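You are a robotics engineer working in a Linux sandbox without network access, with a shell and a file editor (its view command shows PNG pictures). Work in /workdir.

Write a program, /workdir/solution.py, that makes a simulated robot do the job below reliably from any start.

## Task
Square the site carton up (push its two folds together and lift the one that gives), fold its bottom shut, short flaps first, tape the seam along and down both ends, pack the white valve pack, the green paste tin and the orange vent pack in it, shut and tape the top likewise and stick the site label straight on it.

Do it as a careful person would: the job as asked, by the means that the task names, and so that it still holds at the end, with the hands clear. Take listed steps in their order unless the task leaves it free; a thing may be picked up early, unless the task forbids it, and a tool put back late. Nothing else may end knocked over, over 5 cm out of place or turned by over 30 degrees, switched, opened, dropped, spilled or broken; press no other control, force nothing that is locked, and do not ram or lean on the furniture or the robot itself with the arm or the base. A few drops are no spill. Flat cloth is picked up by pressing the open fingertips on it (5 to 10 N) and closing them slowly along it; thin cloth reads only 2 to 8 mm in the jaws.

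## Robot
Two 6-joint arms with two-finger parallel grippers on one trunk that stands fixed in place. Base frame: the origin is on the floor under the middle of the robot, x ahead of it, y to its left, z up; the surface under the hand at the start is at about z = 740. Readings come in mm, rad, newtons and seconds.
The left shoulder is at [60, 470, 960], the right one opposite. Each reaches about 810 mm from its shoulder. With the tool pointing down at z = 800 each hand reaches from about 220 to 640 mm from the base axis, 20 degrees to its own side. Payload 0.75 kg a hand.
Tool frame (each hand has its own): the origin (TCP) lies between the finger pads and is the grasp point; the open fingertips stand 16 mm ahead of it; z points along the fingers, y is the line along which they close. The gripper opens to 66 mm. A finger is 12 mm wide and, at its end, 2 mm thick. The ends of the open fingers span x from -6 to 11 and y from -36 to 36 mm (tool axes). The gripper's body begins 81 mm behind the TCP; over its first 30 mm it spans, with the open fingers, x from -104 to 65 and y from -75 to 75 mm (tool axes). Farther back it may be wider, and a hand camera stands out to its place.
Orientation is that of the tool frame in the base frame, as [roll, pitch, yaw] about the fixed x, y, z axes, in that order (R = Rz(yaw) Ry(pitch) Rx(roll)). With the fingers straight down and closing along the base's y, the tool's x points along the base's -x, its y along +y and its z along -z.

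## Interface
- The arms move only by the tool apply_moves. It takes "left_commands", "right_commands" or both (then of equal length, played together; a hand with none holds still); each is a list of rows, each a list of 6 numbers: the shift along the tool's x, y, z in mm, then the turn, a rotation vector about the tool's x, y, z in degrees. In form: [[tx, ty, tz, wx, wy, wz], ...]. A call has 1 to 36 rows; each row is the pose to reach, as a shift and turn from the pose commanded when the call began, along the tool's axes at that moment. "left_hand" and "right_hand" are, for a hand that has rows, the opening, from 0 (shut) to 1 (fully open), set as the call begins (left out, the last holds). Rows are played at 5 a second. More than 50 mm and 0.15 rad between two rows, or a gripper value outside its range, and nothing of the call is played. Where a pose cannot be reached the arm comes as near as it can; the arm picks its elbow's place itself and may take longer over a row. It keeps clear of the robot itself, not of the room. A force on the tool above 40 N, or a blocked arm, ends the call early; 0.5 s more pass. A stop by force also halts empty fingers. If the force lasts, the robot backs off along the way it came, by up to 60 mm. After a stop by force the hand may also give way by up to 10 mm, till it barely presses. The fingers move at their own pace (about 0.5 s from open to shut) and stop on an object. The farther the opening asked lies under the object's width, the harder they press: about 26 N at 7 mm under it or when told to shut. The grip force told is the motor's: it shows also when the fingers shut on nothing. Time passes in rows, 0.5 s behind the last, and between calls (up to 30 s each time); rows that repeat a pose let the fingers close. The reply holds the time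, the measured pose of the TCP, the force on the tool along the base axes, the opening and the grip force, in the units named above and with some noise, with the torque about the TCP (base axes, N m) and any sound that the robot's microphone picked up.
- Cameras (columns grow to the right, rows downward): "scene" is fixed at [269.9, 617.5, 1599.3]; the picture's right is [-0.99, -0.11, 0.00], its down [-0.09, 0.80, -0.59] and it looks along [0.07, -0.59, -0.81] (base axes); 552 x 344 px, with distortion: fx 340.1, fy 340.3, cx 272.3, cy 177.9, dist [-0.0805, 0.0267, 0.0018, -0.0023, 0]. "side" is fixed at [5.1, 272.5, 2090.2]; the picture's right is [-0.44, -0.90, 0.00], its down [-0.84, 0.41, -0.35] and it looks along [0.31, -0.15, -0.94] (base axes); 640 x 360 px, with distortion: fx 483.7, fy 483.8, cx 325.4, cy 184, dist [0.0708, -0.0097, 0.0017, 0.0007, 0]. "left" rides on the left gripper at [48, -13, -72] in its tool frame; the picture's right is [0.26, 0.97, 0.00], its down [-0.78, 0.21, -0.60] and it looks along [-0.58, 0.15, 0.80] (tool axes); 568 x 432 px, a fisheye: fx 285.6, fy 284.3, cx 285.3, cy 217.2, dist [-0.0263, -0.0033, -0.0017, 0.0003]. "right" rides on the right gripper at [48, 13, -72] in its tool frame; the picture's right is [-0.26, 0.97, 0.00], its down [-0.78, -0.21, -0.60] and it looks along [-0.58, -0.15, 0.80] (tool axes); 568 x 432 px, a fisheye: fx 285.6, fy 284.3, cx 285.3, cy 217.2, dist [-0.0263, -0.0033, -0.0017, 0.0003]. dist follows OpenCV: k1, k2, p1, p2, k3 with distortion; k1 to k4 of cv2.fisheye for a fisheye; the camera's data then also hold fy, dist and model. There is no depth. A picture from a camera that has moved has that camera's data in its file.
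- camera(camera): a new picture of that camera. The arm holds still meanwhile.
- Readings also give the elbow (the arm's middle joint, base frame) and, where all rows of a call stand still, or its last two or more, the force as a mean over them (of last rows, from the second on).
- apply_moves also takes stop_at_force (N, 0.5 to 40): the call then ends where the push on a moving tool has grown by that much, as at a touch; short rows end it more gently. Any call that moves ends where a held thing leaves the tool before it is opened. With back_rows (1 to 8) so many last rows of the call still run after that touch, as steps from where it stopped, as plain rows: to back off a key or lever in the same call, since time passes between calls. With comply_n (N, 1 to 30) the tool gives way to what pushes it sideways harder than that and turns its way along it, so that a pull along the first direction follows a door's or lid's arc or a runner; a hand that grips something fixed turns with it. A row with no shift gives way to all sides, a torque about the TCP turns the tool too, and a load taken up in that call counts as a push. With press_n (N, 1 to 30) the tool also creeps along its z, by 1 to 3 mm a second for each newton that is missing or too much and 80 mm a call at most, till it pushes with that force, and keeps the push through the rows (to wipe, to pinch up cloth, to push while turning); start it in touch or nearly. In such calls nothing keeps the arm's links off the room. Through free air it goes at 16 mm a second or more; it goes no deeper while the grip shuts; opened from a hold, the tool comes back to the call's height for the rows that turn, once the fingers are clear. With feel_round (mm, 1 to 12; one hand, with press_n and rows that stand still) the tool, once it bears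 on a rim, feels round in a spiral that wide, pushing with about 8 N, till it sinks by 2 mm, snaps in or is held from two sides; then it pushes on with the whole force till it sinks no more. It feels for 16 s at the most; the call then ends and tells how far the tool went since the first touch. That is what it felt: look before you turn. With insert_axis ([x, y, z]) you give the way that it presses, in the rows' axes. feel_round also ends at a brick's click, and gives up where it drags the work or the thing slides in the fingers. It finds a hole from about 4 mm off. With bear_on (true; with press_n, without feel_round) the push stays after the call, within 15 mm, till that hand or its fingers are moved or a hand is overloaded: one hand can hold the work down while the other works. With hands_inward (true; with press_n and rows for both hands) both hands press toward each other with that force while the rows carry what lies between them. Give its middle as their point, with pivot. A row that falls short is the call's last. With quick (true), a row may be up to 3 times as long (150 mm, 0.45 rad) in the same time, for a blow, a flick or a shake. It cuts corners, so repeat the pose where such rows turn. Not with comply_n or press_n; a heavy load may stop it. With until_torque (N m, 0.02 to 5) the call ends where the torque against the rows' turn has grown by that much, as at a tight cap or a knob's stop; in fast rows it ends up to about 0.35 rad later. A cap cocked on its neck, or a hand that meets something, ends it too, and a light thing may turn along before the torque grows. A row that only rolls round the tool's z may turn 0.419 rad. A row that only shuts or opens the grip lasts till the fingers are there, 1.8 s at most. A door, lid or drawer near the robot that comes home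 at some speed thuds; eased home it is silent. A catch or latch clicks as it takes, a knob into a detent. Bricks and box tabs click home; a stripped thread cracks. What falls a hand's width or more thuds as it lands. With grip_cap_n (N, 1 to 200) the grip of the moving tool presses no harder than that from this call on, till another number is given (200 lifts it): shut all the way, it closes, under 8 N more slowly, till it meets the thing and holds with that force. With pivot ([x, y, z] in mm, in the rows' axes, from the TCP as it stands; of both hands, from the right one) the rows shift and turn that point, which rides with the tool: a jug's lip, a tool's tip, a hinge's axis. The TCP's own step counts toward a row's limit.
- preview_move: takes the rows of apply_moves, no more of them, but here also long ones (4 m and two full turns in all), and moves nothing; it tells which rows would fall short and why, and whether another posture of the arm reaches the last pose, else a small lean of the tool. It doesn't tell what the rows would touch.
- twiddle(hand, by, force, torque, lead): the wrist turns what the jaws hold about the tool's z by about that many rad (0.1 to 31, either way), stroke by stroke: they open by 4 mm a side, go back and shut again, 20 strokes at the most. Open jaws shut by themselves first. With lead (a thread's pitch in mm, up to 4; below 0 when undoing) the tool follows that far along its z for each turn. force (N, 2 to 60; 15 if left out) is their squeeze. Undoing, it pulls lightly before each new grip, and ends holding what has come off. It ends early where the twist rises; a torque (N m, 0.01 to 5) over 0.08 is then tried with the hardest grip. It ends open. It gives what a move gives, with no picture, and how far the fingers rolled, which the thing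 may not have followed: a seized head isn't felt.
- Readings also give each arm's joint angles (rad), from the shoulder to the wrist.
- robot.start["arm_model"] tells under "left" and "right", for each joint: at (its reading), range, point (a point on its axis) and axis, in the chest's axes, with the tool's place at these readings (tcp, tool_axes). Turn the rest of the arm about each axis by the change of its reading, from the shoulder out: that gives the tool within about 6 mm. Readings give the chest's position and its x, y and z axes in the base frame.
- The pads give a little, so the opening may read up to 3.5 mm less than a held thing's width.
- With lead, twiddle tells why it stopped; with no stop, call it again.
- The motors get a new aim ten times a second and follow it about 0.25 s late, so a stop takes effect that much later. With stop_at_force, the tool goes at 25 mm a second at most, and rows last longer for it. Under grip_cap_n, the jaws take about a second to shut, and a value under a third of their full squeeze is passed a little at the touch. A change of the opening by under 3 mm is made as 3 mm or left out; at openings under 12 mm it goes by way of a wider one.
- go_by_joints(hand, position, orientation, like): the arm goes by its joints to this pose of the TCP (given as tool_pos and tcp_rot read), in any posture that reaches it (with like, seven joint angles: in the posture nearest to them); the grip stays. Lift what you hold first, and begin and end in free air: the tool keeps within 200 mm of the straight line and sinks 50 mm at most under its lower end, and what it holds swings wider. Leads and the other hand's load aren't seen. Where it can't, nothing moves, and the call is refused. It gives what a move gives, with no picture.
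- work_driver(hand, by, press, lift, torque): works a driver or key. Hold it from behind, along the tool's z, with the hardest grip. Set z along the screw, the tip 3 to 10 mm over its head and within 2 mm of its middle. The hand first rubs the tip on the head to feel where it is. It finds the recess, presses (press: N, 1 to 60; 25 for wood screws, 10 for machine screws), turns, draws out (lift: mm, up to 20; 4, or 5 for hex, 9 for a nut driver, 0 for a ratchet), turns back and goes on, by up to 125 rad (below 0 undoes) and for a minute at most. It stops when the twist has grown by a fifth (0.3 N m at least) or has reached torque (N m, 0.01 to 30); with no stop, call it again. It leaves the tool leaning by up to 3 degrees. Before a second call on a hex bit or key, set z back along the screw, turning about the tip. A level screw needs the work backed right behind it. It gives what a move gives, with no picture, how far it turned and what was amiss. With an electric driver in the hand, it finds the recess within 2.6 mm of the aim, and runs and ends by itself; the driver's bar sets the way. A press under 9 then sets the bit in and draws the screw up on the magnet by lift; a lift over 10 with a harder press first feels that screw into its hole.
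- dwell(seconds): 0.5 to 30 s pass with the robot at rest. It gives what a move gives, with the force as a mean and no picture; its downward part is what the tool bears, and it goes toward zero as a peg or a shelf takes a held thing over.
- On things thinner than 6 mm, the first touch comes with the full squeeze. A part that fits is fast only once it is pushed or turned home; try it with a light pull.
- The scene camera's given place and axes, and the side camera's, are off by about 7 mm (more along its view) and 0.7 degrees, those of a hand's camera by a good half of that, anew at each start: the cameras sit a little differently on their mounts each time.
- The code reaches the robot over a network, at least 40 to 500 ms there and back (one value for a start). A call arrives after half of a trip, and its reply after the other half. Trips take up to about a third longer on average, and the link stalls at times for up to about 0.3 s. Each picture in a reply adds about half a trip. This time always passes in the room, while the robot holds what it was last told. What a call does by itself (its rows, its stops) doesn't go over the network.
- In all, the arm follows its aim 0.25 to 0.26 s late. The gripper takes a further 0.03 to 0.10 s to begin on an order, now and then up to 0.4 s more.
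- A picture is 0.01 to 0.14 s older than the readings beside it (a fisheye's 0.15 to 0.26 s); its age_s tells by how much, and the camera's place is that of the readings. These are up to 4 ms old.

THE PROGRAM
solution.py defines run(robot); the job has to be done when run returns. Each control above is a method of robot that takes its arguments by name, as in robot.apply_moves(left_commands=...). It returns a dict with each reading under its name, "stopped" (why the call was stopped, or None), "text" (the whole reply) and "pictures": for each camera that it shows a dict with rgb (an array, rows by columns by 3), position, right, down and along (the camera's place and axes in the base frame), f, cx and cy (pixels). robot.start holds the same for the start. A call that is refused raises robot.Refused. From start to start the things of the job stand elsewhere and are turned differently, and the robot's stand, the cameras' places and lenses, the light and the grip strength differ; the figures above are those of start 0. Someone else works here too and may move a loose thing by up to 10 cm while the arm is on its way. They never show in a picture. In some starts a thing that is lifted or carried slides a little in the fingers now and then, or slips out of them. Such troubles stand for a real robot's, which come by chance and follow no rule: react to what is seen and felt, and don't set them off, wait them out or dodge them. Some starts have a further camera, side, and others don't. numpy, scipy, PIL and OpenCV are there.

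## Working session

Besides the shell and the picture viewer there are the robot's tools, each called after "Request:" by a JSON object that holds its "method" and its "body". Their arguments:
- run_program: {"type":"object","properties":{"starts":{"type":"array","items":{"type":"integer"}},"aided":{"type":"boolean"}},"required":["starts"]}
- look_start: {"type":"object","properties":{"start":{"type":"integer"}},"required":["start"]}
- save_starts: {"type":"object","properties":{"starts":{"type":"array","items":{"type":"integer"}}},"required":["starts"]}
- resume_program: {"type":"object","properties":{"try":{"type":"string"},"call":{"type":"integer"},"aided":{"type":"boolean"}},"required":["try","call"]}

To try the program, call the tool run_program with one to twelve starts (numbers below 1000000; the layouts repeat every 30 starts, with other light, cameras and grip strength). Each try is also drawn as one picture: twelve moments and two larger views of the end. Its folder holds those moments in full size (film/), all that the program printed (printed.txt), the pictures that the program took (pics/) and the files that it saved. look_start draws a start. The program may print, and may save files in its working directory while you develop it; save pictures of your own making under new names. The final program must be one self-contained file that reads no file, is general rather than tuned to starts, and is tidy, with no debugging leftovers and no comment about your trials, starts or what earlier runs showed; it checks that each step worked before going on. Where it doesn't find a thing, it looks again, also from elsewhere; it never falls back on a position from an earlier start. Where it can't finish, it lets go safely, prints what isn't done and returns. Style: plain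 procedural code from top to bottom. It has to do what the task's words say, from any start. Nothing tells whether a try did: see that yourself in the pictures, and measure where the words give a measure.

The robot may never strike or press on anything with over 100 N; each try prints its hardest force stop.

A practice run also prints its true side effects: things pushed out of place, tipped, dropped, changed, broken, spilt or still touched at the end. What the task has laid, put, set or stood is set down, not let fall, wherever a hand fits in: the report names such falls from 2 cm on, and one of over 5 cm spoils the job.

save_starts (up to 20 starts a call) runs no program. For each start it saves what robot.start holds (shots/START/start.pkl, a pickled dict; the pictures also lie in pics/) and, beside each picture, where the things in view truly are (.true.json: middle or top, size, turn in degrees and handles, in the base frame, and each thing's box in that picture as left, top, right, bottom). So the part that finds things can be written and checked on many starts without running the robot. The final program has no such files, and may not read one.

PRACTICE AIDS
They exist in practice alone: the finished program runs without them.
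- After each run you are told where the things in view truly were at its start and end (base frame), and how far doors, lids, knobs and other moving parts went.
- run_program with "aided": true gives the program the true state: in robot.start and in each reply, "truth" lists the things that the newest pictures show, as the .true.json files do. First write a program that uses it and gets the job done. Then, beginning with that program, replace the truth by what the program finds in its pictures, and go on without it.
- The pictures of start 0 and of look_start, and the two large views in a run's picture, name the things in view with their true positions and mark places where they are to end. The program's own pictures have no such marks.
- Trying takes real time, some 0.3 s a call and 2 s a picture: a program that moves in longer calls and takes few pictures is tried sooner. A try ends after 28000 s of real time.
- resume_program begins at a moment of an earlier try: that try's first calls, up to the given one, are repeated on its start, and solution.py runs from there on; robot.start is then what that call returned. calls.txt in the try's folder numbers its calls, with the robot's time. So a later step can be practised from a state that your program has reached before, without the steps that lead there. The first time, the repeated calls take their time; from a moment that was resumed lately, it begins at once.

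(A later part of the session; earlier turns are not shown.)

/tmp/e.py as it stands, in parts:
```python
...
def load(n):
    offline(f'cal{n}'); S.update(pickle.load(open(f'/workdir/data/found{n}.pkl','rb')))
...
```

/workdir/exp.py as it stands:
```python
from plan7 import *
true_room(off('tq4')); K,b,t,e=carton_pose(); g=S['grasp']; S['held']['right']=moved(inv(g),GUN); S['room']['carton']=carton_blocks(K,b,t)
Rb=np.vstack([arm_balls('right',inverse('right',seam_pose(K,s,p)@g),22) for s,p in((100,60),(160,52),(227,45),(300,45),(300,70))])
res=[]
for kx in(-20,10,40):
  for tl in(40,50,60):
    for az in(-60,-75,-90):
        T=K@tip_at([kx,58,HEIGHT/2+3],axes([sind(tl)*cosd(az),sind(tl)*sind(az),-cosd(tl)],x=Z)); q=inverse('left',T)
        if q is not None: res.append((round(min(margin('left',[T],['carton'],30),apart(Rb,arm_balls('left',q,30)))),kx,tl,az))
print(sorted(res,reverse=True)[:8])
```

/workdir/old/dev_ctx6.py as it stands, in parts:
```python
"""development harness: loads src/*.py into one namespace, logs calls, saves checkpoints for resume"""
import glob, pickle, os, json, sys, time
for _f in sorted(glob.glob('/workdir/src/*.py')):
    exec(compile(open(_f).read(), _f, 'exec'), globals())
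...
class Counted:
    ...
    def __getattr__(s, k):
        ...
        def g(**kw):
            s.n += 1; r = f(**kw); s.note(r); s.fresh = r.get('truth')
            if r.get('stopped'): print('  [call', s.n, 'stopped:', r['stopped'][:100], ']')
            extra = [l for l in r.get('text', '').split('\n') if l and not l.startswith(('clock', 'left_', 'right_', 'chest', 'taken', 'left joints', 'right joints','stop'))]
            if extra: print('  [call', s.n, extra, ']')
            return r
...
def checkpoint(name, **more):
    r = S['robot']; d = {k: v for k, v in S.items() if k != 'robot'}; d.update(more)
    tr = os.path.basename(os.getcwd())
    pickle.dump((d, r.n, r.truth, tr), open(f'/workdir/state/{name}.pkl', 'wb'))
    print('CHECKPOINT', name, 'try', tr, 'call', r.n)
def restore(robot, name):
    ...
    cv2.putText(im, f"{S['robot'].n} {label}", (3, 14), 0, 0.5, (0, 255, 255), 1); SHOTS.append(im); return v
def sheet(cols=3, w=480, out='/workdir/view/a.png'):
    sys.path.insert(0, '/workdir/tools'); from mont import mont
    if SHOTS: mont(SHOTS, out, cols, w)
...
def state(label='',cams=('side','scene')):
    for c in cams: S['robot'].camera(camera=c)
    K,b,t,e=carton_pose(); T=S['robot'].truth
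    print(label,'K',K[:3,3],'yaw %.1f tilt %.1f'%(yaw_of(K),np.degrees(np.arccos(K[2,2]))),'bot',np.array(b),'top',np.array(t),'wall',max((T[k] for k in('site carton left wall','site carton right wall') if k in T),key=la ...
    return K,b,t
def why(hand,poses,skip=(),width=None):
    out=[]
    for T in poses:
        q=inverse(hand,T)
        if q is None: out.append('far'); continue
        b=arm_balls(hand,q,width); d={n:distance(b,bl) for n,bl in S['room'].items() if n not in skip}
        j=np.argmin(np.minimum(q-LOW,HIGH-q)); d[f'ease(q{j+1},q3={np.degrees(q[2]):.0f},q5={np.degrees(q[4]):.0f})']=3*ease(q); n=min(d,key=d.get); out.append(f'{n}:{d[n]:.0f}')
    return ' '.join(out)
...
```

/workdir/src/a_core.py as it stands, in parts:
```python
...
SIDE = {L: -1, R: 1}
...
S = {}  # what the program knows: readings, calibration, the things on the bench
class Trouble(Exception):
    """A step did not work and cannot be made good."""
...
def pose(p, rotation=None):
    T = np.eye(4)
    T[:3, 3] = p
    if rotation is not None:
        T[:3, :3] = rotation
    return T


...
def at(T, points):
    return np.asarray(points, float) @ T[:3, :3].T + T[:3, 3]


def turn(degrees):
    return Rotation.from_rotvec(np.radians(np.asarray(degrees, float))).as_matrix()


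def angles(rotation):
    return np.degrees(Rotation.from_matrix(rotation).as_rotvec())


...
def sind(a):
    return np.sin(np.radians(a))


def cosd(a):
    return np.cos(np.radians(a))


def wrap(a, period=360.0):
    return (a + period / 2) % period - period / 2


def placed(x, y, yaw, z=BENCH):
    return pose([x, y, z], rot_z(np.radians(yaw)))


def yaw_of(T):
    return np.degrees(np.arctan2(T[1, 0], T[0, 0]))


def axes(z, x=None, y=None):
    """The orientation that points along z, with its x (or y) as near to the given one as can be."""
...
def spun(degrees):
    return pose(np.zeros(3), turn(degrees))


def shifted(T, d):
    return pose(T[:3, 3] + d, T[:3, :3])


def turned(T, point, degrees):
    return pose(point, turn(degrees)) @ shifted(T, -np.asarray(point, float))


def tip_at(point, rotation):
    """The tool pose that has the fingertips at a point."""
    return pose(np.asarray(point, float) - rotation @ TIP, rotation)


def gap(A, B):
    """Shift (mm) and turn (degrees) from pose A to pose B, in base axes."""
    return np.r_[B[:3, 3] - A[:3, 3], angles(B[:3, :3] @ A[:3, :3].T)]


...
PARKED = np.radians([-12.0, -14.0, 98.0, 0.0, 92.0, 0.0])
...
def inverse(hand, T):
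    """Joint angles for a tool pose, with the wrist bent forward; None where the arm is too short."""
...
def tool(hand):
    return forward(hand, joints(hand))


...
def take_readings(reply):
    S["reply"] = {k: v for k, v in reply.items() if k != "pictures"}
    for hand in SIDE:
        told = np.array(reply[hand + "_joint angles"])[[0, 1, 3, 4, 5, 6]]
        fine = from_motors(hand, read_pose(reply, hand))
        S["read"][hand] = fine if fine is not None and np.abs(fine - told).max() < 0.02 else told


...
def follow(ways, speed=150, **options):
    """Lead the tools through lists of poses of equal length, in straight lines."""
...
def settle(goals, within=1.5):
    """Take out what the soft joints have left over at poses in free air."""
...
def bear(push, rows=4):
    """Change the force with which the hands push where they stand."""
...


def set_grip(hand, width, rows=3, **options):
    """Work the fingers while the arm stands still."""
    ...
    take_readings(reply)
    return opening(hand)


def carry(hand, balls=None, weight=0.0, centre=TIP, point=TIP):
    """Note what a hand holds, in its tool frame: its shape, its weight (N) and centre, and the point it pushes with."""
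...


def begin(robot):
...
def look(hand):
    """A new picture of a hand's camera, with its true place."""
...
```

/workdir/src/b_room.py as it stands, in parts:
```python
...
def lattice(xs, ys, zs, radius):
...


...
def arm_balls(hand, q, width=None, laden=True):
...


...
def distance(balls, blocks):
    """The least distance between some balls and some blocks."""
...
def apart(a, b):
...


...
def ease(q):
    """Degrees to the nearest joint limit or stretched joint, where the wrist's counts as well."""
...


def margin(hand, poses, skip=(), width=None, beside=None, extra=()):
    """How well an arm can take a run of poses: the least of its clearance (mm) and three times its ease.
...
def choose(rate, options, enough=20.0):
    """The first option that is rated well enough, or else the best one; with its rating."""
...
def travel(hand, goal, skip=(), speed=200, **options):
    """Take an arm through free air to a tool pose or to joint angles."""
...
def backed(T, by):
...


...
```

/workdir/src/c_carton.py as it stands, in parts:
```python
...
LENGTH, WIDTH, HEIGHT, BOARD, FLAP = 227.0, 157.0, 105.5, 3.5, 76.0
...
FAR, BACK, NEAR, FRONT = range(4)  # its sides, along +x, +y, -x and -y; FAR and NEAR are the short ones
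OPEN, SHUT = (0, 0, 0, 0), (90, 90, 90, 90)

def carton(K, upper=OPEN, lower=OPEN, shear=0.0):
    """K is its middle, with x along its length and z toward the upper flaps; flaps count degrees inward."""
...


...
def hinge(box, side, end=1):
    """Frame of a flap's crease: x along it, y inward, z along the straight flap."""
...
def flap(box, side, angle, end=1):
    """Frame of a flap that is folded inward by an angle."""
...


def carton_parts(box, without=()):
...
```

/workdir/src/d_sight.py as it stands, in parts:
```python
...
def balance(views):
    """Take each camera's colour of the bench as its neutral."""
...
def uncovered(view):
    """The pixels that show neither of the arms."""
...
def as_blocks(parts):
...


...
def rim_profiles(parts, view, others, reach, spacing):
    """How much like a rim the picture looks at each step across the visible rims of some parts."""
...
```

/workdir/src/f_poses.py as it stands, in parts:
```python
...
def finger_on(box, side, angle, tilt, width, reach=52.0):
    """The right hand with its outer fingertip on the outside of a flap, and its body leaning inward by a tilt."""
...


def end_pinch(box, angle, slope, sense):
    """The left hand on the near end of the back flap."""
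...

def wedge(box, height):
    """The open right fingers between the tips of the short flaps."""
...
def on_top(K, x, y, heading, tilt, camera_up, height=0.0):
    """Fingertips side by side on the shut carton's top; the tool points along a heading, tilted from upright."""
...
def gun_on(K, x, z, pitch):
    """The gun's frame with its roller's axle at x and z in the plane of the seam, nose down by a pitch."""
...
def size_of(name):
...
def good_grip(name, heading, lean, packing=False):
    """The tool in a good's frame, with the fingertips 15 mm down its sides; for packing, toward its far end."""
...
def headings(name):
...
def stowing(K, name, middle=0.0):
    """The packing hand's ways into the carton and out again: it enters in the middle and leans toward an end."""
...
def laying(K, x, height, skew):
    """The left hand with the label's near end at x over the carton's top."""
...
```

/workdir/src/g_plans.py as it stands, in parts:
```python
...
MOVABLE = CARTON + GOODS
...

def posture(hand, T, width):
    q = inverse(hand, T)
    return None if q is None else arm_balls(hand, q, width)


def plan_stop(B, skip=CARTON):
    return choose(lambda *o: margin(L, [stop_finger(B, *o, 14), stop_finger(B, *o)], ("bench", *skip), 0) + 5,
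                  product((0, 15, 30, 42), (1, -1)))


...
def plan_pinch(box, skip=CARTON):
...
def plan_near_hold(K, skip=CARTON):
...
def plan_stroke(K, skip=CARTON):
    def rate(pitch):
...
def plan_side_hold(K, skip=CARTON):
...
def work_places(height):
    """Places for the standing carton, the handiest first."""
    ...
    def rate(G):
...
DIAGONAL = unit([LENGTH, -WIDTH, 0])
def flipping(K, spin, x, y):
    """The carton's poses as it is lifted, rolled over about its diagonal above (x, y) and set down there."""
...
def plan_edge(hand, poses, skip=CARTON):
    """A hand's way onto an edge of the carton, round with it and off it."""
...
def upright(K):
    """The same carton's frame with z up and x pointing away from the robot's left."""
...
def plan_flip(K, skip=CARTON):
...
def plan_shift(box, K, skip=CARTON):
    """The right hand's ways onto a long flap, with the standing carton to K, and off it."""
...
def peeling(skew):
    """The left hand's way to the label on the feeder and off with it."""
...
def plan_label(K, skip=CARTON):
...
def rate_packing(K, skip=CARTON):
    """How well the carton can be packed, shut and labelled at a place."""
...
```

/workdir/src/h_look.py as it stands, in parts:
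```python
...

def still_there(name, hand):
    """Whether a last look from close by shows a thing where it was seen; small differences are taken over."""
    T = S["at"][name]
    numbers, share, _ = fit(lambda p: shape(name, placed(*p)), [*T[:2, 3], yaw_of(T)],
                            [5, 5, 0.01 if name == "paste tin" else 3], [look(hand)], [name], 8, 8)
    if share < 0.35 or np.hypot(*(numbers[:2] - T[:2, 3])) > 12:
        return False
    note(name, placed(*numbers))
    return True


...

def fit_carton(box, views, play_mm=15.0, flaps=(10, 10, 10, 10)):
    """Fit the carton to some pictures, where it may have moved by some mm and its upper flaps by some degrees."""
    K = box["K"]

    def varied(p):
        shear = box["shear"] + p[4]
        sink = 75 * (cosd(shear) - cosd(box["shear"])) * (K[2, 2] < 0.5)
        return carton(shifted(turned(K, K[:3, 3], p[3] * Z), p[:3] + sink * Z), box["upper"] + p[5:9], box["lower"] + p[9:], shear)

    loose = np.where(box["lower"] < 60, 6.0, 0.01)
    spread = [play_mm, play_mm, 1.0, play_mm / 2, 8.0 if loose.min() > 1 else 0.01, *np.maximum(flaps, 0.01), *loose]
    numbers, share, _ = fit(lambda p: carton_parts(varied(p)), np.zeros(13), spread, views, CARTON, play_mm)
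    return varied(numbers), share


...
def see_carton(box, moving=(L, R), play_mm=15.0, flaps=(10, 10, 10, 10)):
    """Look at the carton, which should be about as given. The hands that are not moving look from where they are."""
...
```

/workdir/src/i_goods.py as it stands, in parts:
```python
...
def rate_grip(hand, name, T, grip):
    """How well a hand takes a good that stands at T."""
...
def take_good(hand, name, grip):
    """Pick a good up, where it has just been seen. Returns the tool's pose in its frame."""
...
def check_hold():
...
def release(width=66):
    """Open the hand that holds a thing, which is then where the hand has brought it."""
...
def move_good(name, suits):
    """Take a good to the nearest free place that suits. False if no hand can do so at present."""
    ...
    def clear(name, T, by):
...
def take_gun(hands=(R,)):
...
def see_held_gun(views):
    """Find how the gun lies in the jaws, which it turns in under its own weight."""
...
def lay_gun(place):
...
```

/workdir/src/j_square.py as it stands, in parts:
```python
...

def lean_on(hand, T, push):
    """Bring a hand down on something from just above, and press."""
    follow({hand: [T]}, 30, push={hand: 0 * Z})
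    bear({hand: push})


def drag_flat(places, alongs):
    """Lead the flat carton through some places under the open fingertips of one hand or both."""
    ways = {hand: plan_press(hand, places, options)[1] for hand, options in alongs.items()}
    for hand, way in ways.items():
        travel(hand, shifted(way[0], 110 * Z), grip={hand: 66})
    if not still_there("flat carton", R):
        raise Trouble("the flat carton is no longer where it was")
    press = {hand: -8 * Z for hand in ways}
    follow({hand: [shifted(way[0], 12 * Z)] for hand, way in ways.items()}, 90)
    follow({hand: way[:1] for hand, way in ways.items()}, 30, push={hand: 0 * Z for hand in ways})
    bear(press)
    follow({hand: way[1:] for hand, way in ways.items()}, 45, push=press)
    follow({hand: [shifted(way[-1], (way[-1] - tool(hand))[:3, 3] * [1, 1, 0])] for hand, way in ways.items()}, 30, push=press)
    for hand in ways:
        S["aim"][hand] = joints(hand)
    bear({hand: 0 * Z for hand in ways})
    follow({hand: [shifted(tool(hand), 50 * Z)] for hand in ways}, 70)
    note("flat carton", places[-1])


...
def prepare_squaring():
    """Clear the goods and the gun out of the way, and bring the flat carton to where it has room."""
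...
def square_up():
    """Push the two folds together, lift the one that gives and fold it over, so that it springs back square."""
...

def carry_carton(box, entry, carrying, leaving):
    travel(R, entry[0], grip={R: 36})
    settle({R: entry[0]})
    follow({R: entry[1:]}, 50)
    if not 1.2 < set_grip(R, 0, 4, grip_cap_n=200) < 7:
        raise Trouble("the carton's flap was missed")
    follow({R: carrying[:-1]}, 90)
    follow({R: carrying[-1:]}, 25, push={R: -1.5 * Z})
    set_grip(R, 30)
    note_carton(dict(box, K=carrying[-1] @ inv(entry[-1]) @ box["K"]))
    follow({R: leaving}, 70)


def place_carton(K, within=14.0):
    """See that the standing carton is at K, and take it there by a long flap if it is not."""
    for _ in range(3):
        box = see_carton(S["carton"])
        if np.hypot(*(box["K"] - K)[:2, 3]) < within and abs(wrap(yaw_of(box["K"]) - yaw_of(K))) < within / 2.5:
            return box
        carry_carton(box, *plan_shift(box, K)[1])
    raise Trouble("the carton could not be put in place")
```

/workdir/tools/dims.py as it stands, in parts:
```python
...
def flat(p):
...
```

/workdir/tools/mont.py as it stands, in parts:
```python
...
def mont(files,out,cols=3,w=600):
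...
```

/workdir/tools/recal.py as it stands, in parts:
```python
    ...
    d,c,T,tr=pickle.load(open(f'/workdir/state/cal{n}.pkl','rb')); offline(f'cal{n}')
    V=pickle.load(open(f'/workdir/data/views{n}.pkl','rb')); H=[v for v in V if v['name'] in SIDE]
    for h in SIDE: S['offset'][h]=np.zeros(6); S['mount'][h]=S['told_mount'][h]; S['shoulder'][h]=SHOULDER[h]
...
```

View /workdir/start0/pics/000_scene.png

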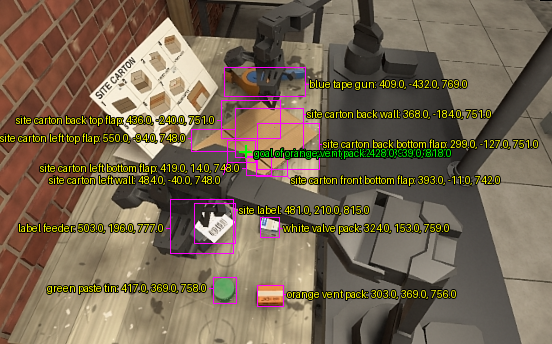

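```bash
cd /workdir && cat > src/k_fold.py <<'EOF'


# ---------------------------------------------------------------- folding an end shut

def folded(box, **angles_by_side):
    upper = box["upper"].copy()
    for name, angle in angles_by_side.items():
        upper[SIDES.index(name)] = angle
    return dict(box, upper=upper)


def fold_short(side, over):
    """Pinch a short flap, roll it inward, and press it so far over that it stays nearly flat."""
    box = S["carton"]
    start = box["upper"][side]

    def on(angle, tilt=0, width=34):
        return finger_on(box, side, angle, tilt, width, np.interp(angle, [90, 150], [52, 42]))

    if start < 45:
        travel(R, backed(on(start, start, BOARD), 50), grip={R: 40})
        follow({R: [on(start, start, BOARD)]}, 60)
        settle({R: on(start, start, BOARD)})
        pinch(R)
        follow({R: [on(a, a, BOARD) for a in np.linspace(start, 53, 7)[1:]]}, 70)
        for angle, tilt, width in ((57, 42, 11), (62, 30, 19), (72, 15, 28), (90, 0, 34)):
            follow({R: [on(angle, tilt, width)]}, 60, grip={R: width})
    else:
        travel(R, shifted(on(start), 50 * Z), grip={R: 34})
        follow({R: [on(start)]}, 50)
    follow({R: [on(a) for a in np.linspace(90, over, 4)]}, 50)
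    follow({R: [on(a) for a in np.linspace(over, over - 62, 4)[1:]]}, 50)
    follow({R: [shifted(tool(R), 100 * Z)]}, 80)
    see_carton(folded(box, **{SIDES[side]: over - 60}), play_mm=22)


def fold_back_flap():
    """The right hand wedges both short flaps down, and the left one rolls the back flap over them."""
    box = S["carton"]
    grip, start = plan_pinch(box)[1], box["upper"][BACK]
    travel(L, backed(end_pinch(box, start, *grip), 55), grip={L: 36})
    follow({L: [end_pinch(box, start, *grip)]}, 60)
    settle({L: end_pinch(box, start, *grip)})
    pinch(L)
    follow({L: [end_pinch(box, a, *grip) for a in (start / 2, 0)]}, 50)
    travel(R, wedge(box, 55), grip={R: 66})
    settle({R: wedge(box, 55)})
    follow({R: [wedge(box, -18)]}, 40)
    follow({L: [end_pinch(box, a, *grip) for a in (12, 25, 38)]}, 50)
    set_grip(R, 44)
    follow({R: [wedge(box, 90)]}, 80)
    follow({L: [end_pinch(box, a, *grip) for a in (50, 64)]}, 50)
    box = see_carton(folded(box, far=88, back=62, near=88), (R,), flaps=(5, 10, 5, 10))
    if box["upper"][BACK] < 50:
        raise Trouble("the back flap has not gone over the short ones")


def fold_front_flap():
    """One right finger pushes the front flap over while the other takes the back flap over from the left hand."""
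    box = S["carton"]

    def on(angle):
        return finger_on(box, FRONT, angle, 0, 64, 55)

    start = box["upper"][FRONT]
    outside = shifted(on(start), -16 * box["K"][:3, 1])
    travel(R, shifted(outside, 45 * Z), grip={R: 64})
    follow({R: [outside]}, 60)
    follow({R: [on(a) for a in np.linspace(start, 68, 6)]}, 50, push={R: 0 * Z})
    set_grip(L, 14)
    follow({L: [backed(tool(L), 55)]}, 50)
    follow({R: [on(79), on(90)]}, 40, push={R: -2 * Z})
    bear({R: -6 * Z})
    box = see_carton(dict(box, upper=np.array(SHUT, float)), (L,), 20, (0, 4, 0, 4))
    press_down(L, on_top(box["K"], -70, 0, 0, *plan_near_hold(box["K"])[1]), 8, 36)
    ease_off(R, 60)
    box = see_carton(box, (R,), flaps=(0, 4, 0, 4))
    if box["upper"].min() < 82:
        raise Trouble("the long flaps do not lie flat")


def press_down(hand, T, newtons, width):
    travel(hand, shifted(T, 25 * Z), grip={hand: width})
    follow({hand: [T]}, 40, push={hand: 0 * Z})
    bear({hand: -newtons * Z})


def ease_off(hand, rise):
    bear({hand: 0 * Z})
    follow({hand: [shifted(tool(hand), rise * Z)]}, 60)


def shut_end(over):
    """Fold the upper end shut, short flaps first; the left hand stays on it."""
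    place_carton(rate_work)
    for side in (NEAR, FAR):
        for _ in range(3):
            if S["carton"]["upper"][side] < 64:
                fold_short(side, over)
    if min(S["carton"]["upper"][[NEAR, FAR]]) < 58:
        raise Trouble("the short flaps do not stay down")
    place_carton(rate_work, seen=True)
    fold_back_flap()
    fold_front_flap()


# ---------------------------------------------------------------- taping

def roll(K, stops, speed=25):
    """Lead the gun's roller through stops (x, z, pitch, push along x, push along z). Returns the rips heard."""
    S["rips"] = 0
    for stop in np.array(stops, float):
        way = []
        for x, z, pitch, *push in np.linspace(S.get("roller", stop), stop, 5)[1:]:
            G, push = gun_on(K, x, z, pitch), K[:3, [0, 2]] @ push
            T = G @ S["in hand"][2]
            twist = np.cross(at(G, ROLLER) - T[:3, 3], push) @ G[:3, 2] / 1000
            give = np.sign(twist) * np.interp(abs(twist), [0, 0.54, 0.86, 1.12, 1.4], [0, 0.4, 2, 5, 8])
            way.append(turned(T, T[:3, 3], give * G[:3, 2]))
        follow({R: way}, speed, push={R: push})
        S["roller"] = stop
        check_hold()
    return S["rips"]


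def tape_seam():
    """Run the gun up the far wall, along the seam and down the near wall, while the left hand holds the carton."""
    take_gun()
    place, K = S["at"]["tape gun"], S["carton"]["K"]
    (pitch,) = plan_stroke(K)[1]
    x, z = LENGTH / 2 + 12.5, HEIGHT / 2 + 12.5
    travel(R, gun_on(K, x + 30, 20, pitch) @ S["in hand"][2], speed=120)
    see_held_gun([look(R)])
    bear({L: -15 * Z})
    S.pop("roller", None)
    roll(K, [(x + 15, -12, pitch, 0, 0)], 50)
    roll(K, [(x, -12, pitch, 0, 0), (x, -12, pitch, -6.5, 0)], 15)
    far = roll(K, [(x, z - 14.5, pitch, -6.5, 0)])
    far += roll(K, [(x - 3.7, z - 3.7, pitch - 4, -4.5, -4.5), (x - 12.5, z, pitch - 7, 0, -7)], 10)
    top = roll(K, [(13, z, 62, 0, -7)])
    bear({L: 0 * Z})
    follow({L: [shifted(tool(L), 15 * Z - 20 * K[:3, 0])]}, 60)
    along, *hold = plan_side_hold(K)[1]
    press_down(L, on_top(K, along, 55, *hold), 15, 20)
    top += roll(K, [(-66, z, 50, 0, -7), (-106, z, 32, 0, -7), (-x, z, 30, 0, -7)])
    near = roll(K, [(-x, z - 17, 30, 6.5, 0)], 15)
    near += roll(K, [(-x, -8, 28, 6.5, 0)])
    roll(K, [(-x, -8, 28, 0, 0), (-x - 30, -4, 28, 0, 0)])
    ease_off(L, 40)
    follow({R: [shifted(tool(R), 60 * Z - 10 * K[:3, 0])]}, 80)
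    travel(L, PARKED, grip={L: 66})
    print("rips", far, top, near)
    lay_gun(place)
EOF
cat > src/l_pack.py <<'EOF'


# ---------------------------------------------------------------- turning the carton over

def turn_over():
    """Squeeze the carton between both hands by two upright edges, and roll it over onto its taped end."""
    box = place_carton(lambda K: plan_flip(K)[0])
    poses = flipping(box["K"], *plan_flip(box["K"])[1])
    ways = {hand: plan_edge(hand, poses)[1] for hand in SIDE}

    def squeeze(K, newtons, down=0.0):
        return {hand: -s * newtons * K[:3, :3] @ DIAGONAL - down * Z for hand, s in SIDE.items()}

    for hand, way in ways.items():
        travel(hand, way[0], grip={hand: 44})
    follow({hand: way[1:2] for hand, way in ways.items()}, 40, push=squeeze(poses[0], 0))
    bear(squeeze(poses[0], 8), 5)
    for k in range(1, len(poses)):
        follow({hand: [way[k + 1]] for hand, way in ways.items()}, 90 if k < len(poses) - 1 else 30, push=squeeze(poses[k], 8))
    bear(squeeze(poses[-1], 7, 3))
    bear(squeeze(poses[-1], 0), 5)
    follow({hand: way[-1:] for hand, way in ways.items()}, 50)
    see_carton(carton(upright(poses[-1]), OPEN, SHUT), play_mm=22, flaps=(12, 12, 12, 12))
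    S["work"] = choose(lambda K: rate_packing(K, MOVABLE), work_places(HEIGHT / 2))[1][0]


# ---------------------------------------------------------------- packing

def packing_grip(name, T):
    return choose(lambda heading: rate_grip(R, name, T, good_grip(name, heading, 25, True)), product(headings(name)))


def pack(name):
    """Bring a good within the right hand's reach, and set it on the carton's floor."""
    place_carton(lambda K: rate_packing(K, MOVABLE))
    for _ in range(4):
        rating, (heading,) = packing_grip(name, see(name))
        if rating > 8:
            break
        if not move_good(name, lambda T: packing_grip(name, T)[0] > 17):
            raise Trouble(f"the {name} cannot be brought within reach")
    take_good(R, name, good_grip(name, heading, 25, True))
    box = S["carton"]
    inward, outward = stowing(box["K"], name, 38 * (sind(box["upper"][NEAR]) - sind(box["upper"][FAR])))
    travel(R, inward[0], speed=150)
    settle({R: inward[0]})
    check_hold()
    follow({R: inward[1:3]}, 60)
    settle({R: inward[2]})
    follow({R: inward[3:]}, 40)
    release()
    del S["room"][name]
    follow({R: outward}, 60)


# ---------------------------------------------------------------- the label

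def stick_label():
    """Peel the label off the feeder, lay it on the carton's top beside the seam and dab it down."""
    K = place_carton(lambda K: plan_label(K)[0])["K"]
    see("feeder", (L,))
    (skew,) = plan_label(K)[1]
    travel(L, peeling(skew)[0], grip={L: 24})
    settle({L: peeling(skew)[0]}, 1)
    follow({L: peeling(skew)[1:2]}, 30)
    settle({L: peeling(skew)[1]}, 1)
    set_grip(L, 0, 4, grip_cap_n=200)
    follow({L: peeling(skew)[2:]}, 30)
    carry(L, lattice([0, 15, 25], [-35, 0, 35], [30, 70, 110], 10))
    travel(L, laying(K, -28, 80, skew), speed=130)
    settle({L: laying(K, -28, 80, skew)})
    follow({L: [laying(K, x, height, skew) for x, height in ((-28, 50), (-36, 35), (-42, 18), (-44, 6))]}, 25)
    carry(L)

    def dab(x, y, rise=0.0):
        return K @ tip_at([x, 34 + y, HEIGHT / 2 + 1 + rise], axes([0, 0.2, -1], x=-Y))

    press_down(R, dab(25, 0), 6, 0)
    set_grip(L, 7)
    follow({L: [laying(K, -74, 6, skew)]}, 20)
    follow({L: [laying(K, -104, 30, skew)]}, 40)
    travel(L, PARKED, grip={L: 66})
    for x, y in ((0, 0), (-38, 0), (-42, 24), (0, 26), (42, 24), (42, -24), (0, -26), (-42, -24)):
        ease_off(R, 14)
        follow({R: [dab(x, y, 14)]}, 80)
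        follow({R: [dab(x, y)]}, 40, push={R: 0 * Z})
        bear({R: -8 * Z})
    ease_off(R, 60)
EOF
cat > src/z_run.py <<'EOF'


# ---------------------------------------------------------------- the job

def square():
    prepare_squaring()
    square_up()


def put_gun_back():
    if np.abs(gap(S["at"]["tape gun"], S["gun home"])).max() > 12:
        take_gun()
        lay_gun(S["gun home"])


def park():
    for hand in SIDE:
        travel(hand, PARKED, grip={hand: 66})


STEPS = (("look the bench over", take_stock), ("square the carton up", square), ("stand it up", stand_up),
         ("fold its bottom shut", lambda: shut_end(138)), ("tape the bottom", tape_seam), ("turn it over", turn_over),
         *((f"pack the {name}", lambda name=name: pack(name)) for name in GOODS),
         ("fold its top shut", lambda: shut_end(130)), ("tape the top", tape_seam), ("stick the label on", stick_label),
         ("put the tape gun back", put_gun_back), ("clear the hands", park))
EOF
python - <<'EOF'
import re
p='/workdir/src/j_square.py'; s=open(p).read()
s=s.replace('''    if not 1.2 < set_grip(R, 0, 4, grip_cap_n=200) < 7:
        raise Trouble("the carton's flap was missed")
''','''    pinch(R)
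''')
s=s.replace('''def carry_carton(''','''def pinch(hand):
    if not 1.2 < set_grip(hand, 0, 4, grip_cap_n=200) < 7:
        raise Trouble("the carton's flap was missed")


def carry_carton(''')
i=s.index('def place_carton')
s=s[:i]+'''def place_carton(rate, seen=False):
    """See that the standing carton is at a place that is rated well, or else take it to the work place by a long flap."""
    for attempt in range(4):
        box = S["carton"] if seen and attempt == 0 else see_carton(S["carton"])
        off = gap(box["K"], S["work"])
        if rate(box["K"]) > 15 - 4 * attempt or np.hypot(*off[:2]) < 7 and abs(off[5]) < 2.5:
            return box
        carry_carton(box, *plan_shift(box, S["work"])[1])
    raise Trouble("the carton could not be put in place")
'''
i=s.index('def lean_on'); j=s.index('def drag_flat'); s=s[:i]+s[j:]
open(p,'w').write(s)
p='/workdir/src/c_carton.py'; s=open(p).read()
s=s.replace('OPEN, SHUT =','SIDES = ("far", "back", "near", "front")\nOPEN, SHUT =')
open(p,'w').write(s)
p='/workdir/src/a_core.py'; s=open(p).read()
s=s.replace('''    for hand in SIDE:
        told = np''','''    S["rips"] = S.get("rips", 0) + len(re.findall(r"\\brip\\b", reply.get("text", "")))
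    for hand in SIDE:
        told = np''')
open(p,'w').write(s)
p='/workdir/src/g_plans.py'; s=open(p).read()
i=s.index('def posture'); j=s.index('def plan_stop'); s=s[:i]+s[j:]
open(p,'w').write(s)
EOF
mkdir -p old/plans && mv plan*.py exp.py lib0.py old/plans/; cat tools/findall.py; cat tools/mont.py
```

```text
import sys; sys.path.insert(0,'/workdir')
from dev import *
NM={'flat carton':'site carton','feeder':'site label','tape gun':'blue tape gun','leaflet':'carton leaflet','valve pack':'white valve pack','paste tin':'green paste tin','vent pack':'orange vent pack'}
def truthpose(T,name):
    t=T.get(NM[name])
    if not t: return None
    G=placed(*t['centre'][:2],t['yaw'])
    return {'flat carton':G@pose(75*X),'feeder':G@spun(90*Z),'leaflet':G@spun(90*Z)@pose(-96*X)}.get(name,G)
if __name__=='__main__':
  for n in map(int,sys.argv[1:]) if sys.argv[1:] else range(30):
    T,V=survey_views(n); H=[v for v in V if v['name'] in SIDE]; S['at']={}; S['room']={}; S['fixed']={}; t0=time.time()
    S['edge']=420-bench_edge(H,(420,-550),-X,Y,85,900); S['left edge']=280+bench_edge(H,(S['edge']+20,280),Y,X,130,400); furnish(S['edge'])
    s=f"{n:2d} {S['edge']:.0f} {S['left edge']:.0f}"; E=[]; Q=[]
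    for name in THINGS:
        ok=find(name,H); G=truthpose(T,name); Q.append(S['quality'])
        E.append(np.r_[(S['at'][name]-G)[:2,3],wrap(yaw_of(S['at'][name])-yaw_of(G),180)*(name!='paste tin')] if ok and G is not None else np.full(3,np.nan))
        if not ok: s+=' MISSING '+name
    E=np.array(E); c=np.nanmedian(E,0)
    s+=' common %4.1f %4.1f dev'%tuple(c[:2])+''.join(' %3.1f'%x for x in np.hypot(*(E-c)[:,:2].T))+' yaw %.1f'%np.nanmax(abs(E[:,2]))+' q '+' '.join('%.0f%.0f'%(min(9,q[0]*10),min(9,q[1]*10)) for q in Q)+' gap %.2f'%min(q[0]+q[1]-q[2] for q in Q[4:])
    print(s,'%.0fs'%(time.time()-t0),flush=True)
    pickle.dump({k:S[k] for k in('at','room','edge','left edge','fixed','white')},open(f'/workdir/data/found{n}.pkl','wb'))
import sys,cv2,numpy as np
def mont(files,out,cols=3,w=600):
    ims=[]
    for f in files:
        im=cv2.imread(f) if isinstance(f,str) else f
        if im is None: continue
        h=int(im.shape[0]*w/im.shape[1])
        im=cv2.resize(im,(w,h),interpolation=cv2.INTER_CUBIC if w>im.shape[1] else cv2.INTER_AREA)
        if isinstance(f,str): cv2.putText(im,f[-34:],(3,14),0,0.45,(0,255,255),1)
        ims.append(im)
    H=max(i.shape[0] for i in ims)
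    rows=(len(ims)+cols-1)//cols
    M=np.zeros((rows*H,cols*w,3),np.uint8)
    for k,im in enumerate(ims):
        r,c=divmod(k,cols); M[r*H:r*H+im.shape[0],c*w:(c+1)*w]=im
    cv2.imwrite(out,M)
if __name__=='__main__':
    mont(sys.argv[4:],sys.argv[1],int(sys.argv[2]),int(sys.argv[3]))
```

```bash
cd /workdir && cat > dev.py <<'EOF'
"""development harness: loads src/*.py into one namespace, logs calls, saves checkpoints for resume"""
import glob, pickle, os, json, sys, time, traceback
for _f in sorted(glob.glob('/workdir/src/*.py')):
    exec(compile(open(_f).read(), _f, 'exec'), globals())
np.set_printoptions(precision=1, suppress=True, linewidth=200)
NM={'flat carton':'site carton','feeder':'site label','tape gun':'blue tape gun','leaflet':'carton leaflet','valve pack':'white valve pack','paste tin':'green paste tin','vent pack':'orange vent pack'}
LOG=[None]
def log(*a):
    s=' '.join(f'{x:.1f}' if isinstance(x,float) else str(x) for x in a)
    if LOG[0]: LOG[0].write(f"{S['robot'].n:4d} {s}\n"); LOG[0].flush()
    else: print(s)
def where(skip=('play','follow','swing','g','bear','set_grip','where','<lambda>','<listcomp>','go','run','settle','look','<module>','wrapped')):
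    return '/'.join([f.name for f in traceback.extract_stack() if f.name not in skip and '/workdir/src' in f.filename][-2:])
class Counted:
    def __init__(s, robot, n=0): s.r = robot; s.n = n; s.start = robot.start; s.Refused = robot.Refused; s.truth = {}; s.note(robot.start); s.fresh=[]
    def note(s, r):
        for t in r.get('truth') or []: s.truth[t['name']] = dict(t, call=s.n)
    def __getattr__(s, k):
        f = getattr(s.r, k)
        def g(**kw):
            s.n += 1; r = f(**kw); s.note(r); s.fresh = r.get('truth') or s.fresh
            if r.get('stopped'): log('  [stopped:', r['stopped'][:90], where(), ']')
            extra = [l[:150] for l in r.get('text', '').split('\n') if l and not l.startswith(('clock', 'left_', 'right_', 'chest', 'taken', 'left joints', 'right joints','stop','heard: rip'))]
            if extra: log('  [', extra, where(), ']')
            return r
        return g
def checkpoint(name):
    r = S['robot']; d = {k: v for k, v in S.items() if k != 'robot'}; tr = os.path.basename(os.getcwd())
    pickle.dump((d, r.n, r.truth, tr), open(f'/workdir/state/{name}.pkl', 'wb')); log('CHECKPOINT', name, tr, r.n)
def offline(name):
    import types
    d, n, truth, tr = pickle.load(open(f'/workdir/state/{name}.pkl', 'rb')); S.update(d); S['robot']=types.SimpleNamespace(truth=truth,n=n,tr=tr); return truth
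def restore(robot, name):
    truth=offline(name); S['robot'] = Counted(robot, S['robot'].n); S['robot'].truth = {**truth, **S['robot'].truth}
def surveyed(n):
    T=offline(f'cal{n}'); S.update(pickle.load(open(f'/workdir/data/found{n}.pkl','rb')))
    for h in SIDE: carry(h)
    return T
def startno(): return int(os.getcwd().split('start')[-1].split('_')[0])
def tru(name): return S['robot'].truth[name]
def truthpose(T,name):
    t=T.get(NM[name])
    if not t: return None
    G=placed(*t['centre'][:2],t['yaw'])
    return {'flat carton':G@pose(75*X),'feeder':G@spun(90*Z),'leaflet':G@spun(90*Z)@pose(-96*X)}.get(name,G)
def frame_fit():
    """rigid map from the truth's frame to mine, from the things found in the survey"""
    P=[(truthpose(S['robot'].truth,n)[:3,3],S['at'][n][:3,3]) for n in THINGS if n!='leaflet' and NM[n] in S['robot'].truth]
    a,b=np.array(P).transpose(1,0,2)
    S['frame']=placed(*least_squares(lambda p:(at(placed(*p,0),a)-b)[:,:2].ravel(),np.zeros(3),loss='soft_l1').x,0)
def mine(p): return at(S.get('frame',np.eye(4)),p)
def peek(cams=('scene',)):
    for c in cams: S['robot'].camera(camera=c)
def carton_error(box,age=4):
    """truth minus model: shift, turn, true upper flaps, true shear"""
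    T=S['robot'].truth; H={(s,e):hinge(box,s,e)[:3,3] for s in range(4) for e in(1,-1)}; a=[]; b=[]; up=np.full(4,np.nan); low=up.copy()
    for n,t in T.items():
        if n.endswith('flap') and t['call']>=S['robot'].n-age:
            p=mine(t['pivot']); k=min(H,key=lambda k:np.linalg.norm(H[k]-p)); a.append(H[k]); b.append(p); (up if k[1]>0 else low)[k[0]]=t['now']
    if len(a)<3: return None
    a,b=np.array(a),np.array(b); Rm=Rotation.align_vectors(b-b.mean(0),a-a.mean(0))[0].as_matrix()
    d=b.mean(0)+Rm@(box['K'][:3,3]-a.mean(0))-box['K'][:3,3]
    w=[T[k] for k in('site carton left wall','site carton right wall') if k in T]
    return d,angles(Rm),up,low,max(w,key=lambda t:t['call'])['now']-90
def true_K(box):
    e=carton_error(box); return pose(box['K'][:3,3]+e[0],turn(e[1])@box['K'][:3,:3])
def carton_report(box,label=''):
    e=carton_error(box); K=box['K']
    if e: log(label,'K',K[:3,3].round(),round(yaw_of(K)),'err',e[0],e[1],'upper',box['upper'].round(),'true',e[2].round(),'shear %.0f/%.0f'%(box['shear'],e[4]))
    else: log(label,'K',K[:3,3].round(),round(yaw_of(K)),'upper',box['upper'].round(),'shear %.0f'%box['shear'])
def gun_true():
    t=tru('blue tape gun'); R0=(tool(R)@inv(S['in hand'][2]))[:3,:3]; c=np.array(t['centre']); h=np.array(t['handles'][0])-c
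    def res(w):
        M=turn(w)@R0
        return np.r_[(M@[-93,-18,0]-h)/0.5,(np.degrees(np.arccos(np.clip(M[2,2],-1,1)))-t['tilt'])/0.4,wrap(yaw_of(M)-t['yaw'])*np.hypot(*M[:2,0])/0.4,w/50]
    return S['frame']@pose(c,turn(least_squares(res,np.zeros(3)).x)@R0)@pose(-29*Z)
def wrap_fn(name,after):
    f=globals()[name]
    def wrapped(*a,**k):
        r=f(*a,**k)
        try: after(r,*a,**k)
        except Exception as e: log('   (report failed',name,repr(e)[:80],')')
        return r
    globals()[name]=wrapped
KEEP=[]
def watch():
    def a_fit(r,box,views,*a,**k):
        S['share']=r[1]; pickle.dump((box,[{k:v for k,v in w.items() if k not in('tones','clear')} for w in views],a,k,{k:v for k,v in S.items() if k!='robot'},S['robot'].truth,S['robot'].n),open(f"fit{S['robot'].n}.pkl",'wb'))
    wrap_fn('fit_carton',a_fit)
    wrap_fn('see_carton',lambda r,*a,**k:carton_report(r,f"{where().split('/')[-1]} share {S['share']:.2f}"))
    def a_see(r,name,*a,**k):
        T=S['at'][name]; G=truthpose(S['robot'].truth,name) if S['robot'].fresh else None
        log(where().split('/')[-1],name,r is not False,T[:2,3].round(),round(yaw_of(T)),*(('err',(mine(G[:3,3])-T[:3,3])[:2],float(wrap(yaw_of(S['frame']@G)-yaw_of(T),180))) if G is not None else ()))
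    wrap_fn('see',a_see); wrap_fn('still_there',a_see)
    def a_gun(r,*a):
        G=tool(R)@inv(S['in hand'][2]); log('held gun',r,'off grip',gap(GUN_GRIP,S['in hand'][2]),*(('roller err',at(gun_true(),ROLLER)-at(G,ROLLER)) if S['robot'].fresh else ()))
    wrap_fn('see_held_gun',a_gun)
def go(robot,first=0,last=99,tag='s',source=None,before=None):
    """run the steps first..last with a checkpoint after each"""
    n=startno(); LOG[0]=open('log.txt','w'); globals()['print']=log
    if first==0: begin(Counted(robot))
    elif source=='cal':
        surveyed(n); t=S['robot']; S['robot']=Counted(robot,t.n); S['robot'].truth=t.truth; frame_fit()
    else: restore(robot,source or f'{tag}{n}_{first}')
    watch()
    if before: before()
    for k in range(first,min(last+1,len(STEPS))):
        log('==',k,STEPS[k][0],'t=%.0f'%S['reply']['clock'])
        try: (attempt if 'attempt' in globals() else lambda f:f())(STEPS[k][1])
        except Exception as e:
            log('FAILED',repr(e),' < '.join(f'{f.name}:{f.lineno}' for f in traceback.extract_tb(e.__traceback__)[::-1] if f.name!='wrapped')); peek(); return
        if k==0 and S['robot'].truth: frame_fit()
        checkpoint(f'{tag}{n}_{k+1}')
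    log('END t=%.0f'%S['reply']['clock'])
def why(hand,poses,skip=(),width=None):
    out=[]
    for T in poses:
        q=inverse(hand,T)
        if q is None: out.append('far'); continue
        b=arm_balls(hand,q,width); d={n:distance(b,bl) for n,bl in S['room'].items() if n not in skip}
        j=np.argmin(np.minimum(q-LOW,HIGH-q)); d[f'ease(q{j+1},q3={np.degrees(q[2]):.0f},q5={np.degrees(q[4]):.0f})']=3*ease(q); n=min(d,key=d.get); out.append(f'{n}:{d[n]:.0f}')
    return ' '.join(out)
def survey_views(n):
    T=offline(f'cal{n}'); V=pickle.load(open(f'/workdir/data/views{n}.pkl','rb')); S['white']={}
    for v in V:
        if 'arms' not in v: v['arms']=np.vstack([arm_balls(h,v['read']+S['offset'][h] if v['name']==h else PARKED,66) for h in SIDE])
    balance(V); return T,V
def draw(view,parts,zoom=1,others=[]):
    im=view['rgb'][:,:,::-1].copy(); im[uncovered(view)==0]//=2; im[uncovered(view)==0,0]+=50; im=cv2.resize(im,None,fx=zoom,fy=zoom,interpolation=cv2.INTER_CUBIC)
    r=rim_profiles(parts,view,others,3,6.)
    if r:
        for p,f in zip(r['pixels'],r['free']): cv2.circle(im,tuple(int(x) for x in (p+.5)*zoom),1,(0,255,0) if f else (255,0,255),-1)
    return cv2.rotate(im,cv2.ROTATE_180)
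def sheet(ims,cols=3,w=480,out='/workdir/view/a.png'):
    sys.path.insert(0, '/workdir/tools'); from mont import mont
    mont(ims, out, cols, w)
EOF
cat > tools/dry.py <<'EOF'
"""dry run without physics: perfect world, logs the tightest clearances per step"""
import sys; sys.path.insert(0,'/workdir')
import dev
from dev import *
G=vars(dev); TIGHT={}; COUNT={}
def fake_play(paths,grip=None,push=None,**o):
    push=push or {}; w=where(); COUNT['rows']=COUNT.get('rows',0)+len(next(iter(paths.values())))+3
    for h,x in (grip or {}).items(): S['reply'][h+'_grip_width']=x
    n=len(next(iter(paths.values())))
    for k in list(range(0,n,2))+[n-1]:
        q={h:paths[h][k] if h in paths else S['aim'][h] for h in SIDE}; B={h:arm_balls(h,q[h]) for h in SIDE}
        d={'arms':apart(B[L],B[R])}
        for h in paths:
            body=arm_balls(h,q[h],laden=False)[len(FINGER)*2:]
            for name,bl in S['room'].items(): d[h[0]+':'+name]=distance(body if name in('carton','flat carton','bench') or 'take' in w or 'stick' in w or 'set_down' in w else B[h],bl)
            d[h[0]+':ease']=3*ease(q[h])
        for name,v in d.items():
            if v<TIGHT.get((w,name),8): TIGHT[(w,name)]=v
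    for h in paths: S['aim'][h]=np.array(paths[h][-1]); S['read'][h]=S['aim'][h]-S['offset'][h]; S['push'][h]=push.get(h,np.zeros(3))
    if np.linalg.norm(push.get(R,0*Z))>11 and 'square_up' in w: S['read'][R]=inverse(R,shifted(tool(R),push[R]/2))-S['offset'][R]
    return False
def fake_grip(hand,width,rows=3,**o):
    f=sys._getframe(1); n=f.f_code.co_name
    if width==0: width={'pinch':2.6,'take_gun':21.8}.get(n,0) if n!='take_good' else size_of(f.f_locals['name'])[1]-.6
    S['reply'][hand+'_grip_width']=width; return width
def fake_look(hand): COUNT['pics']=COUNT.get('pics',0)+1; return dict(name=hand)
def fake_find(name,*a): return True
G.update(play=fake_play,set_grip=fake_grip,look=fake_look,find=fake_find,fit=lambda shape,guess,*a,**k:(np.array(guess,float),.9,0),print=lambda *a:None)
for k,v in dict(tape_found=lambda *a:True).items(): G[k]=v
first=int(os.environ.get('FIRST',1)); last=int(os.environ.get('LAST',99))
for n in map(int,sys.argv[1:]) if sys.argv[1:] else range(30):
    S.clear(); surveyed(n); TIGHT.clear(); COUNT.clear(); out=[]; t00=time.time()
    if first>1: S.update(pickle.load(open(f'/tmp/dry{n}_{first}.pkl','rb')))
    for k in range(first,min(last+1,len(STEPS))):
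        t0=time.time(); r0=COUNT.get('rows',0)
        try: STEPS[k][1]()
        except Exception as e:
            out.append(f'\n   FAILED {k} {e!r} '+' < '.join(f'{f.name}:{f.lineno}' for f in traceback.extract_tb(e.__traceback__)[::-1])); break
        out.append(f"{k}:{(COUNT.get('rows',0)-r0)/5:.0f}/{time.time()-t0:.0f}")
        pickle.dump({k:v for k,v in S.items() if k!='robot'},open(f'/tmp/dry{n}_{k+1}.pkl','wb'))
    print(n,'pics',COUNT.get('pics'),' '.join(out)); t=[f'{w} {x} {v:.0f}' for (w,x),v in TIGHT.items() if v<float(os.environ.get('BELOW',4))]
    if t: print('    ','; '.join(t),flush=True)
EOF
timeout 550 python tools/dry.py 4
```

```text
4 pics 83 1:119/2 2:27/0 3:120/1 4:131/1 5:69/2 6:108/1 7:68/1 8:62/1 9:130/1 10:134/1 11:119/1 12:26/0 13:6/0
     gun_aside/take_gun r:stand -2; lay_gun/travel r:stand -1; square/square_up l:carton -5; stand_up/carry_carton r:carton -2; shut_end/fold_short r:carton -12; place_carton/carry_carton r:carton -2; pack r:carton -8; set_down/travel r:stand -2; lay_gun/set_down r:stand -31; park/travel r:stand -29
```

```bash
cd /workdir && cat > /tmp/t1.py <<'EOF'
import sys; sys.path.insert(0,'/workdir')
from dev import *
surveyed(4); S.update(pickle.load(open('/tmp/dry4_3.pkl','rb'))); box=S['carton']; print(box['K'][:3,3],yaw_of(box['K']))
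def fo(box,side,angle,tilt,width,lean,sense,along):
    reach=np.interp(angle,[90,150],[52,42])
    rotation = turn(-tilt * X) @ axes([sind(lean), 0, -cosd(lean)], y=sense * Y)
    point = turn(-angle * X) @ [along, -BOARD / 2, reach]
    return hinge(box, side) @ tip_at(point + rotation[:, 1] * sense * width / 2, rotation)
steps=[(0,0,3.5),(26,26,3.5),(53,53,3.5),(62,30,19),(72,15,28),(90,0,34),(115,0,34),(138,0,34)]
for side in(NEAR,FAR):
    res=[]
    for lean,sense,along in product((-20,-13,-6,0,6,13,20),(1,-1),(-30,-15,0,15,30)):
        d=[]
        for a,t,w in steps:
            T=fo(box,side,a,t,w,lean,sense,along); b=folded(box,near=75) if side==FAR else box
            bl=as_blocks(carton_parts(b,without=(side,))); d.append(margin(R,[T],CARTON,w,extra=bl))
        res.append((round(min(d)),lean,sense,along,np.round(d)))
    res.sort(key=lambda r:-r[0])
    for r in res[:5]+[r for r in res if r[1:4]=={NEAR:(-13,-1,-30),FAR:(13,1,30)}[side]]: print(side,r)
EOF
python /tmp/t1.py
```

```text
[ 395. -155.  867.] -35.99999999999999
2 (13, -13, -1, -30, array([38., 33., 14., 22., 23., 22., 22., 13.]))
2 (12, -20, -1, -30, array([38., 21., 12., 12., 12., 12., 12., 12.]))
2 (8, -6, -1, -15, array([48., 35., 10., 18., 21., 19., 17.,  8.]))
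2 (7, -13, -1, -15, array([44., 23.,  7.,  7.,  8.,  7.,  7.,  7.]))
2 (7, -6, -1, -30, array([34., 29., 10., 25., 25., 25., 19.,  7.]))
2 (13, -13, -1, -30, array([38., 33., 14., 22., 23., 22., 22., 13.]))
0 (8, 6, 1, 15, array([48., 35., 10., 18., 21., 19., 17.,  8.]))
0 (8, 13, 1, 30, array([38., 33.,  8., 22., 23., 22., 22., 13.]))
0 (7, 6, 1, 30, array([34., 29., 10., 25., 25., 25., 19.,  7.]))
0 (7, 13, 1, 15, array([44., 23.,  7.,  7.,  8.,  7.,  7.,  7.]))
0 (4, 20, 1, 30, array([38., 21.,  4., 12., 12., 12., 12., 12.]))
0 (8, 13, 1, 30, array([38., 33.,  8., 22., 23., 22., 22., 13.]))
```

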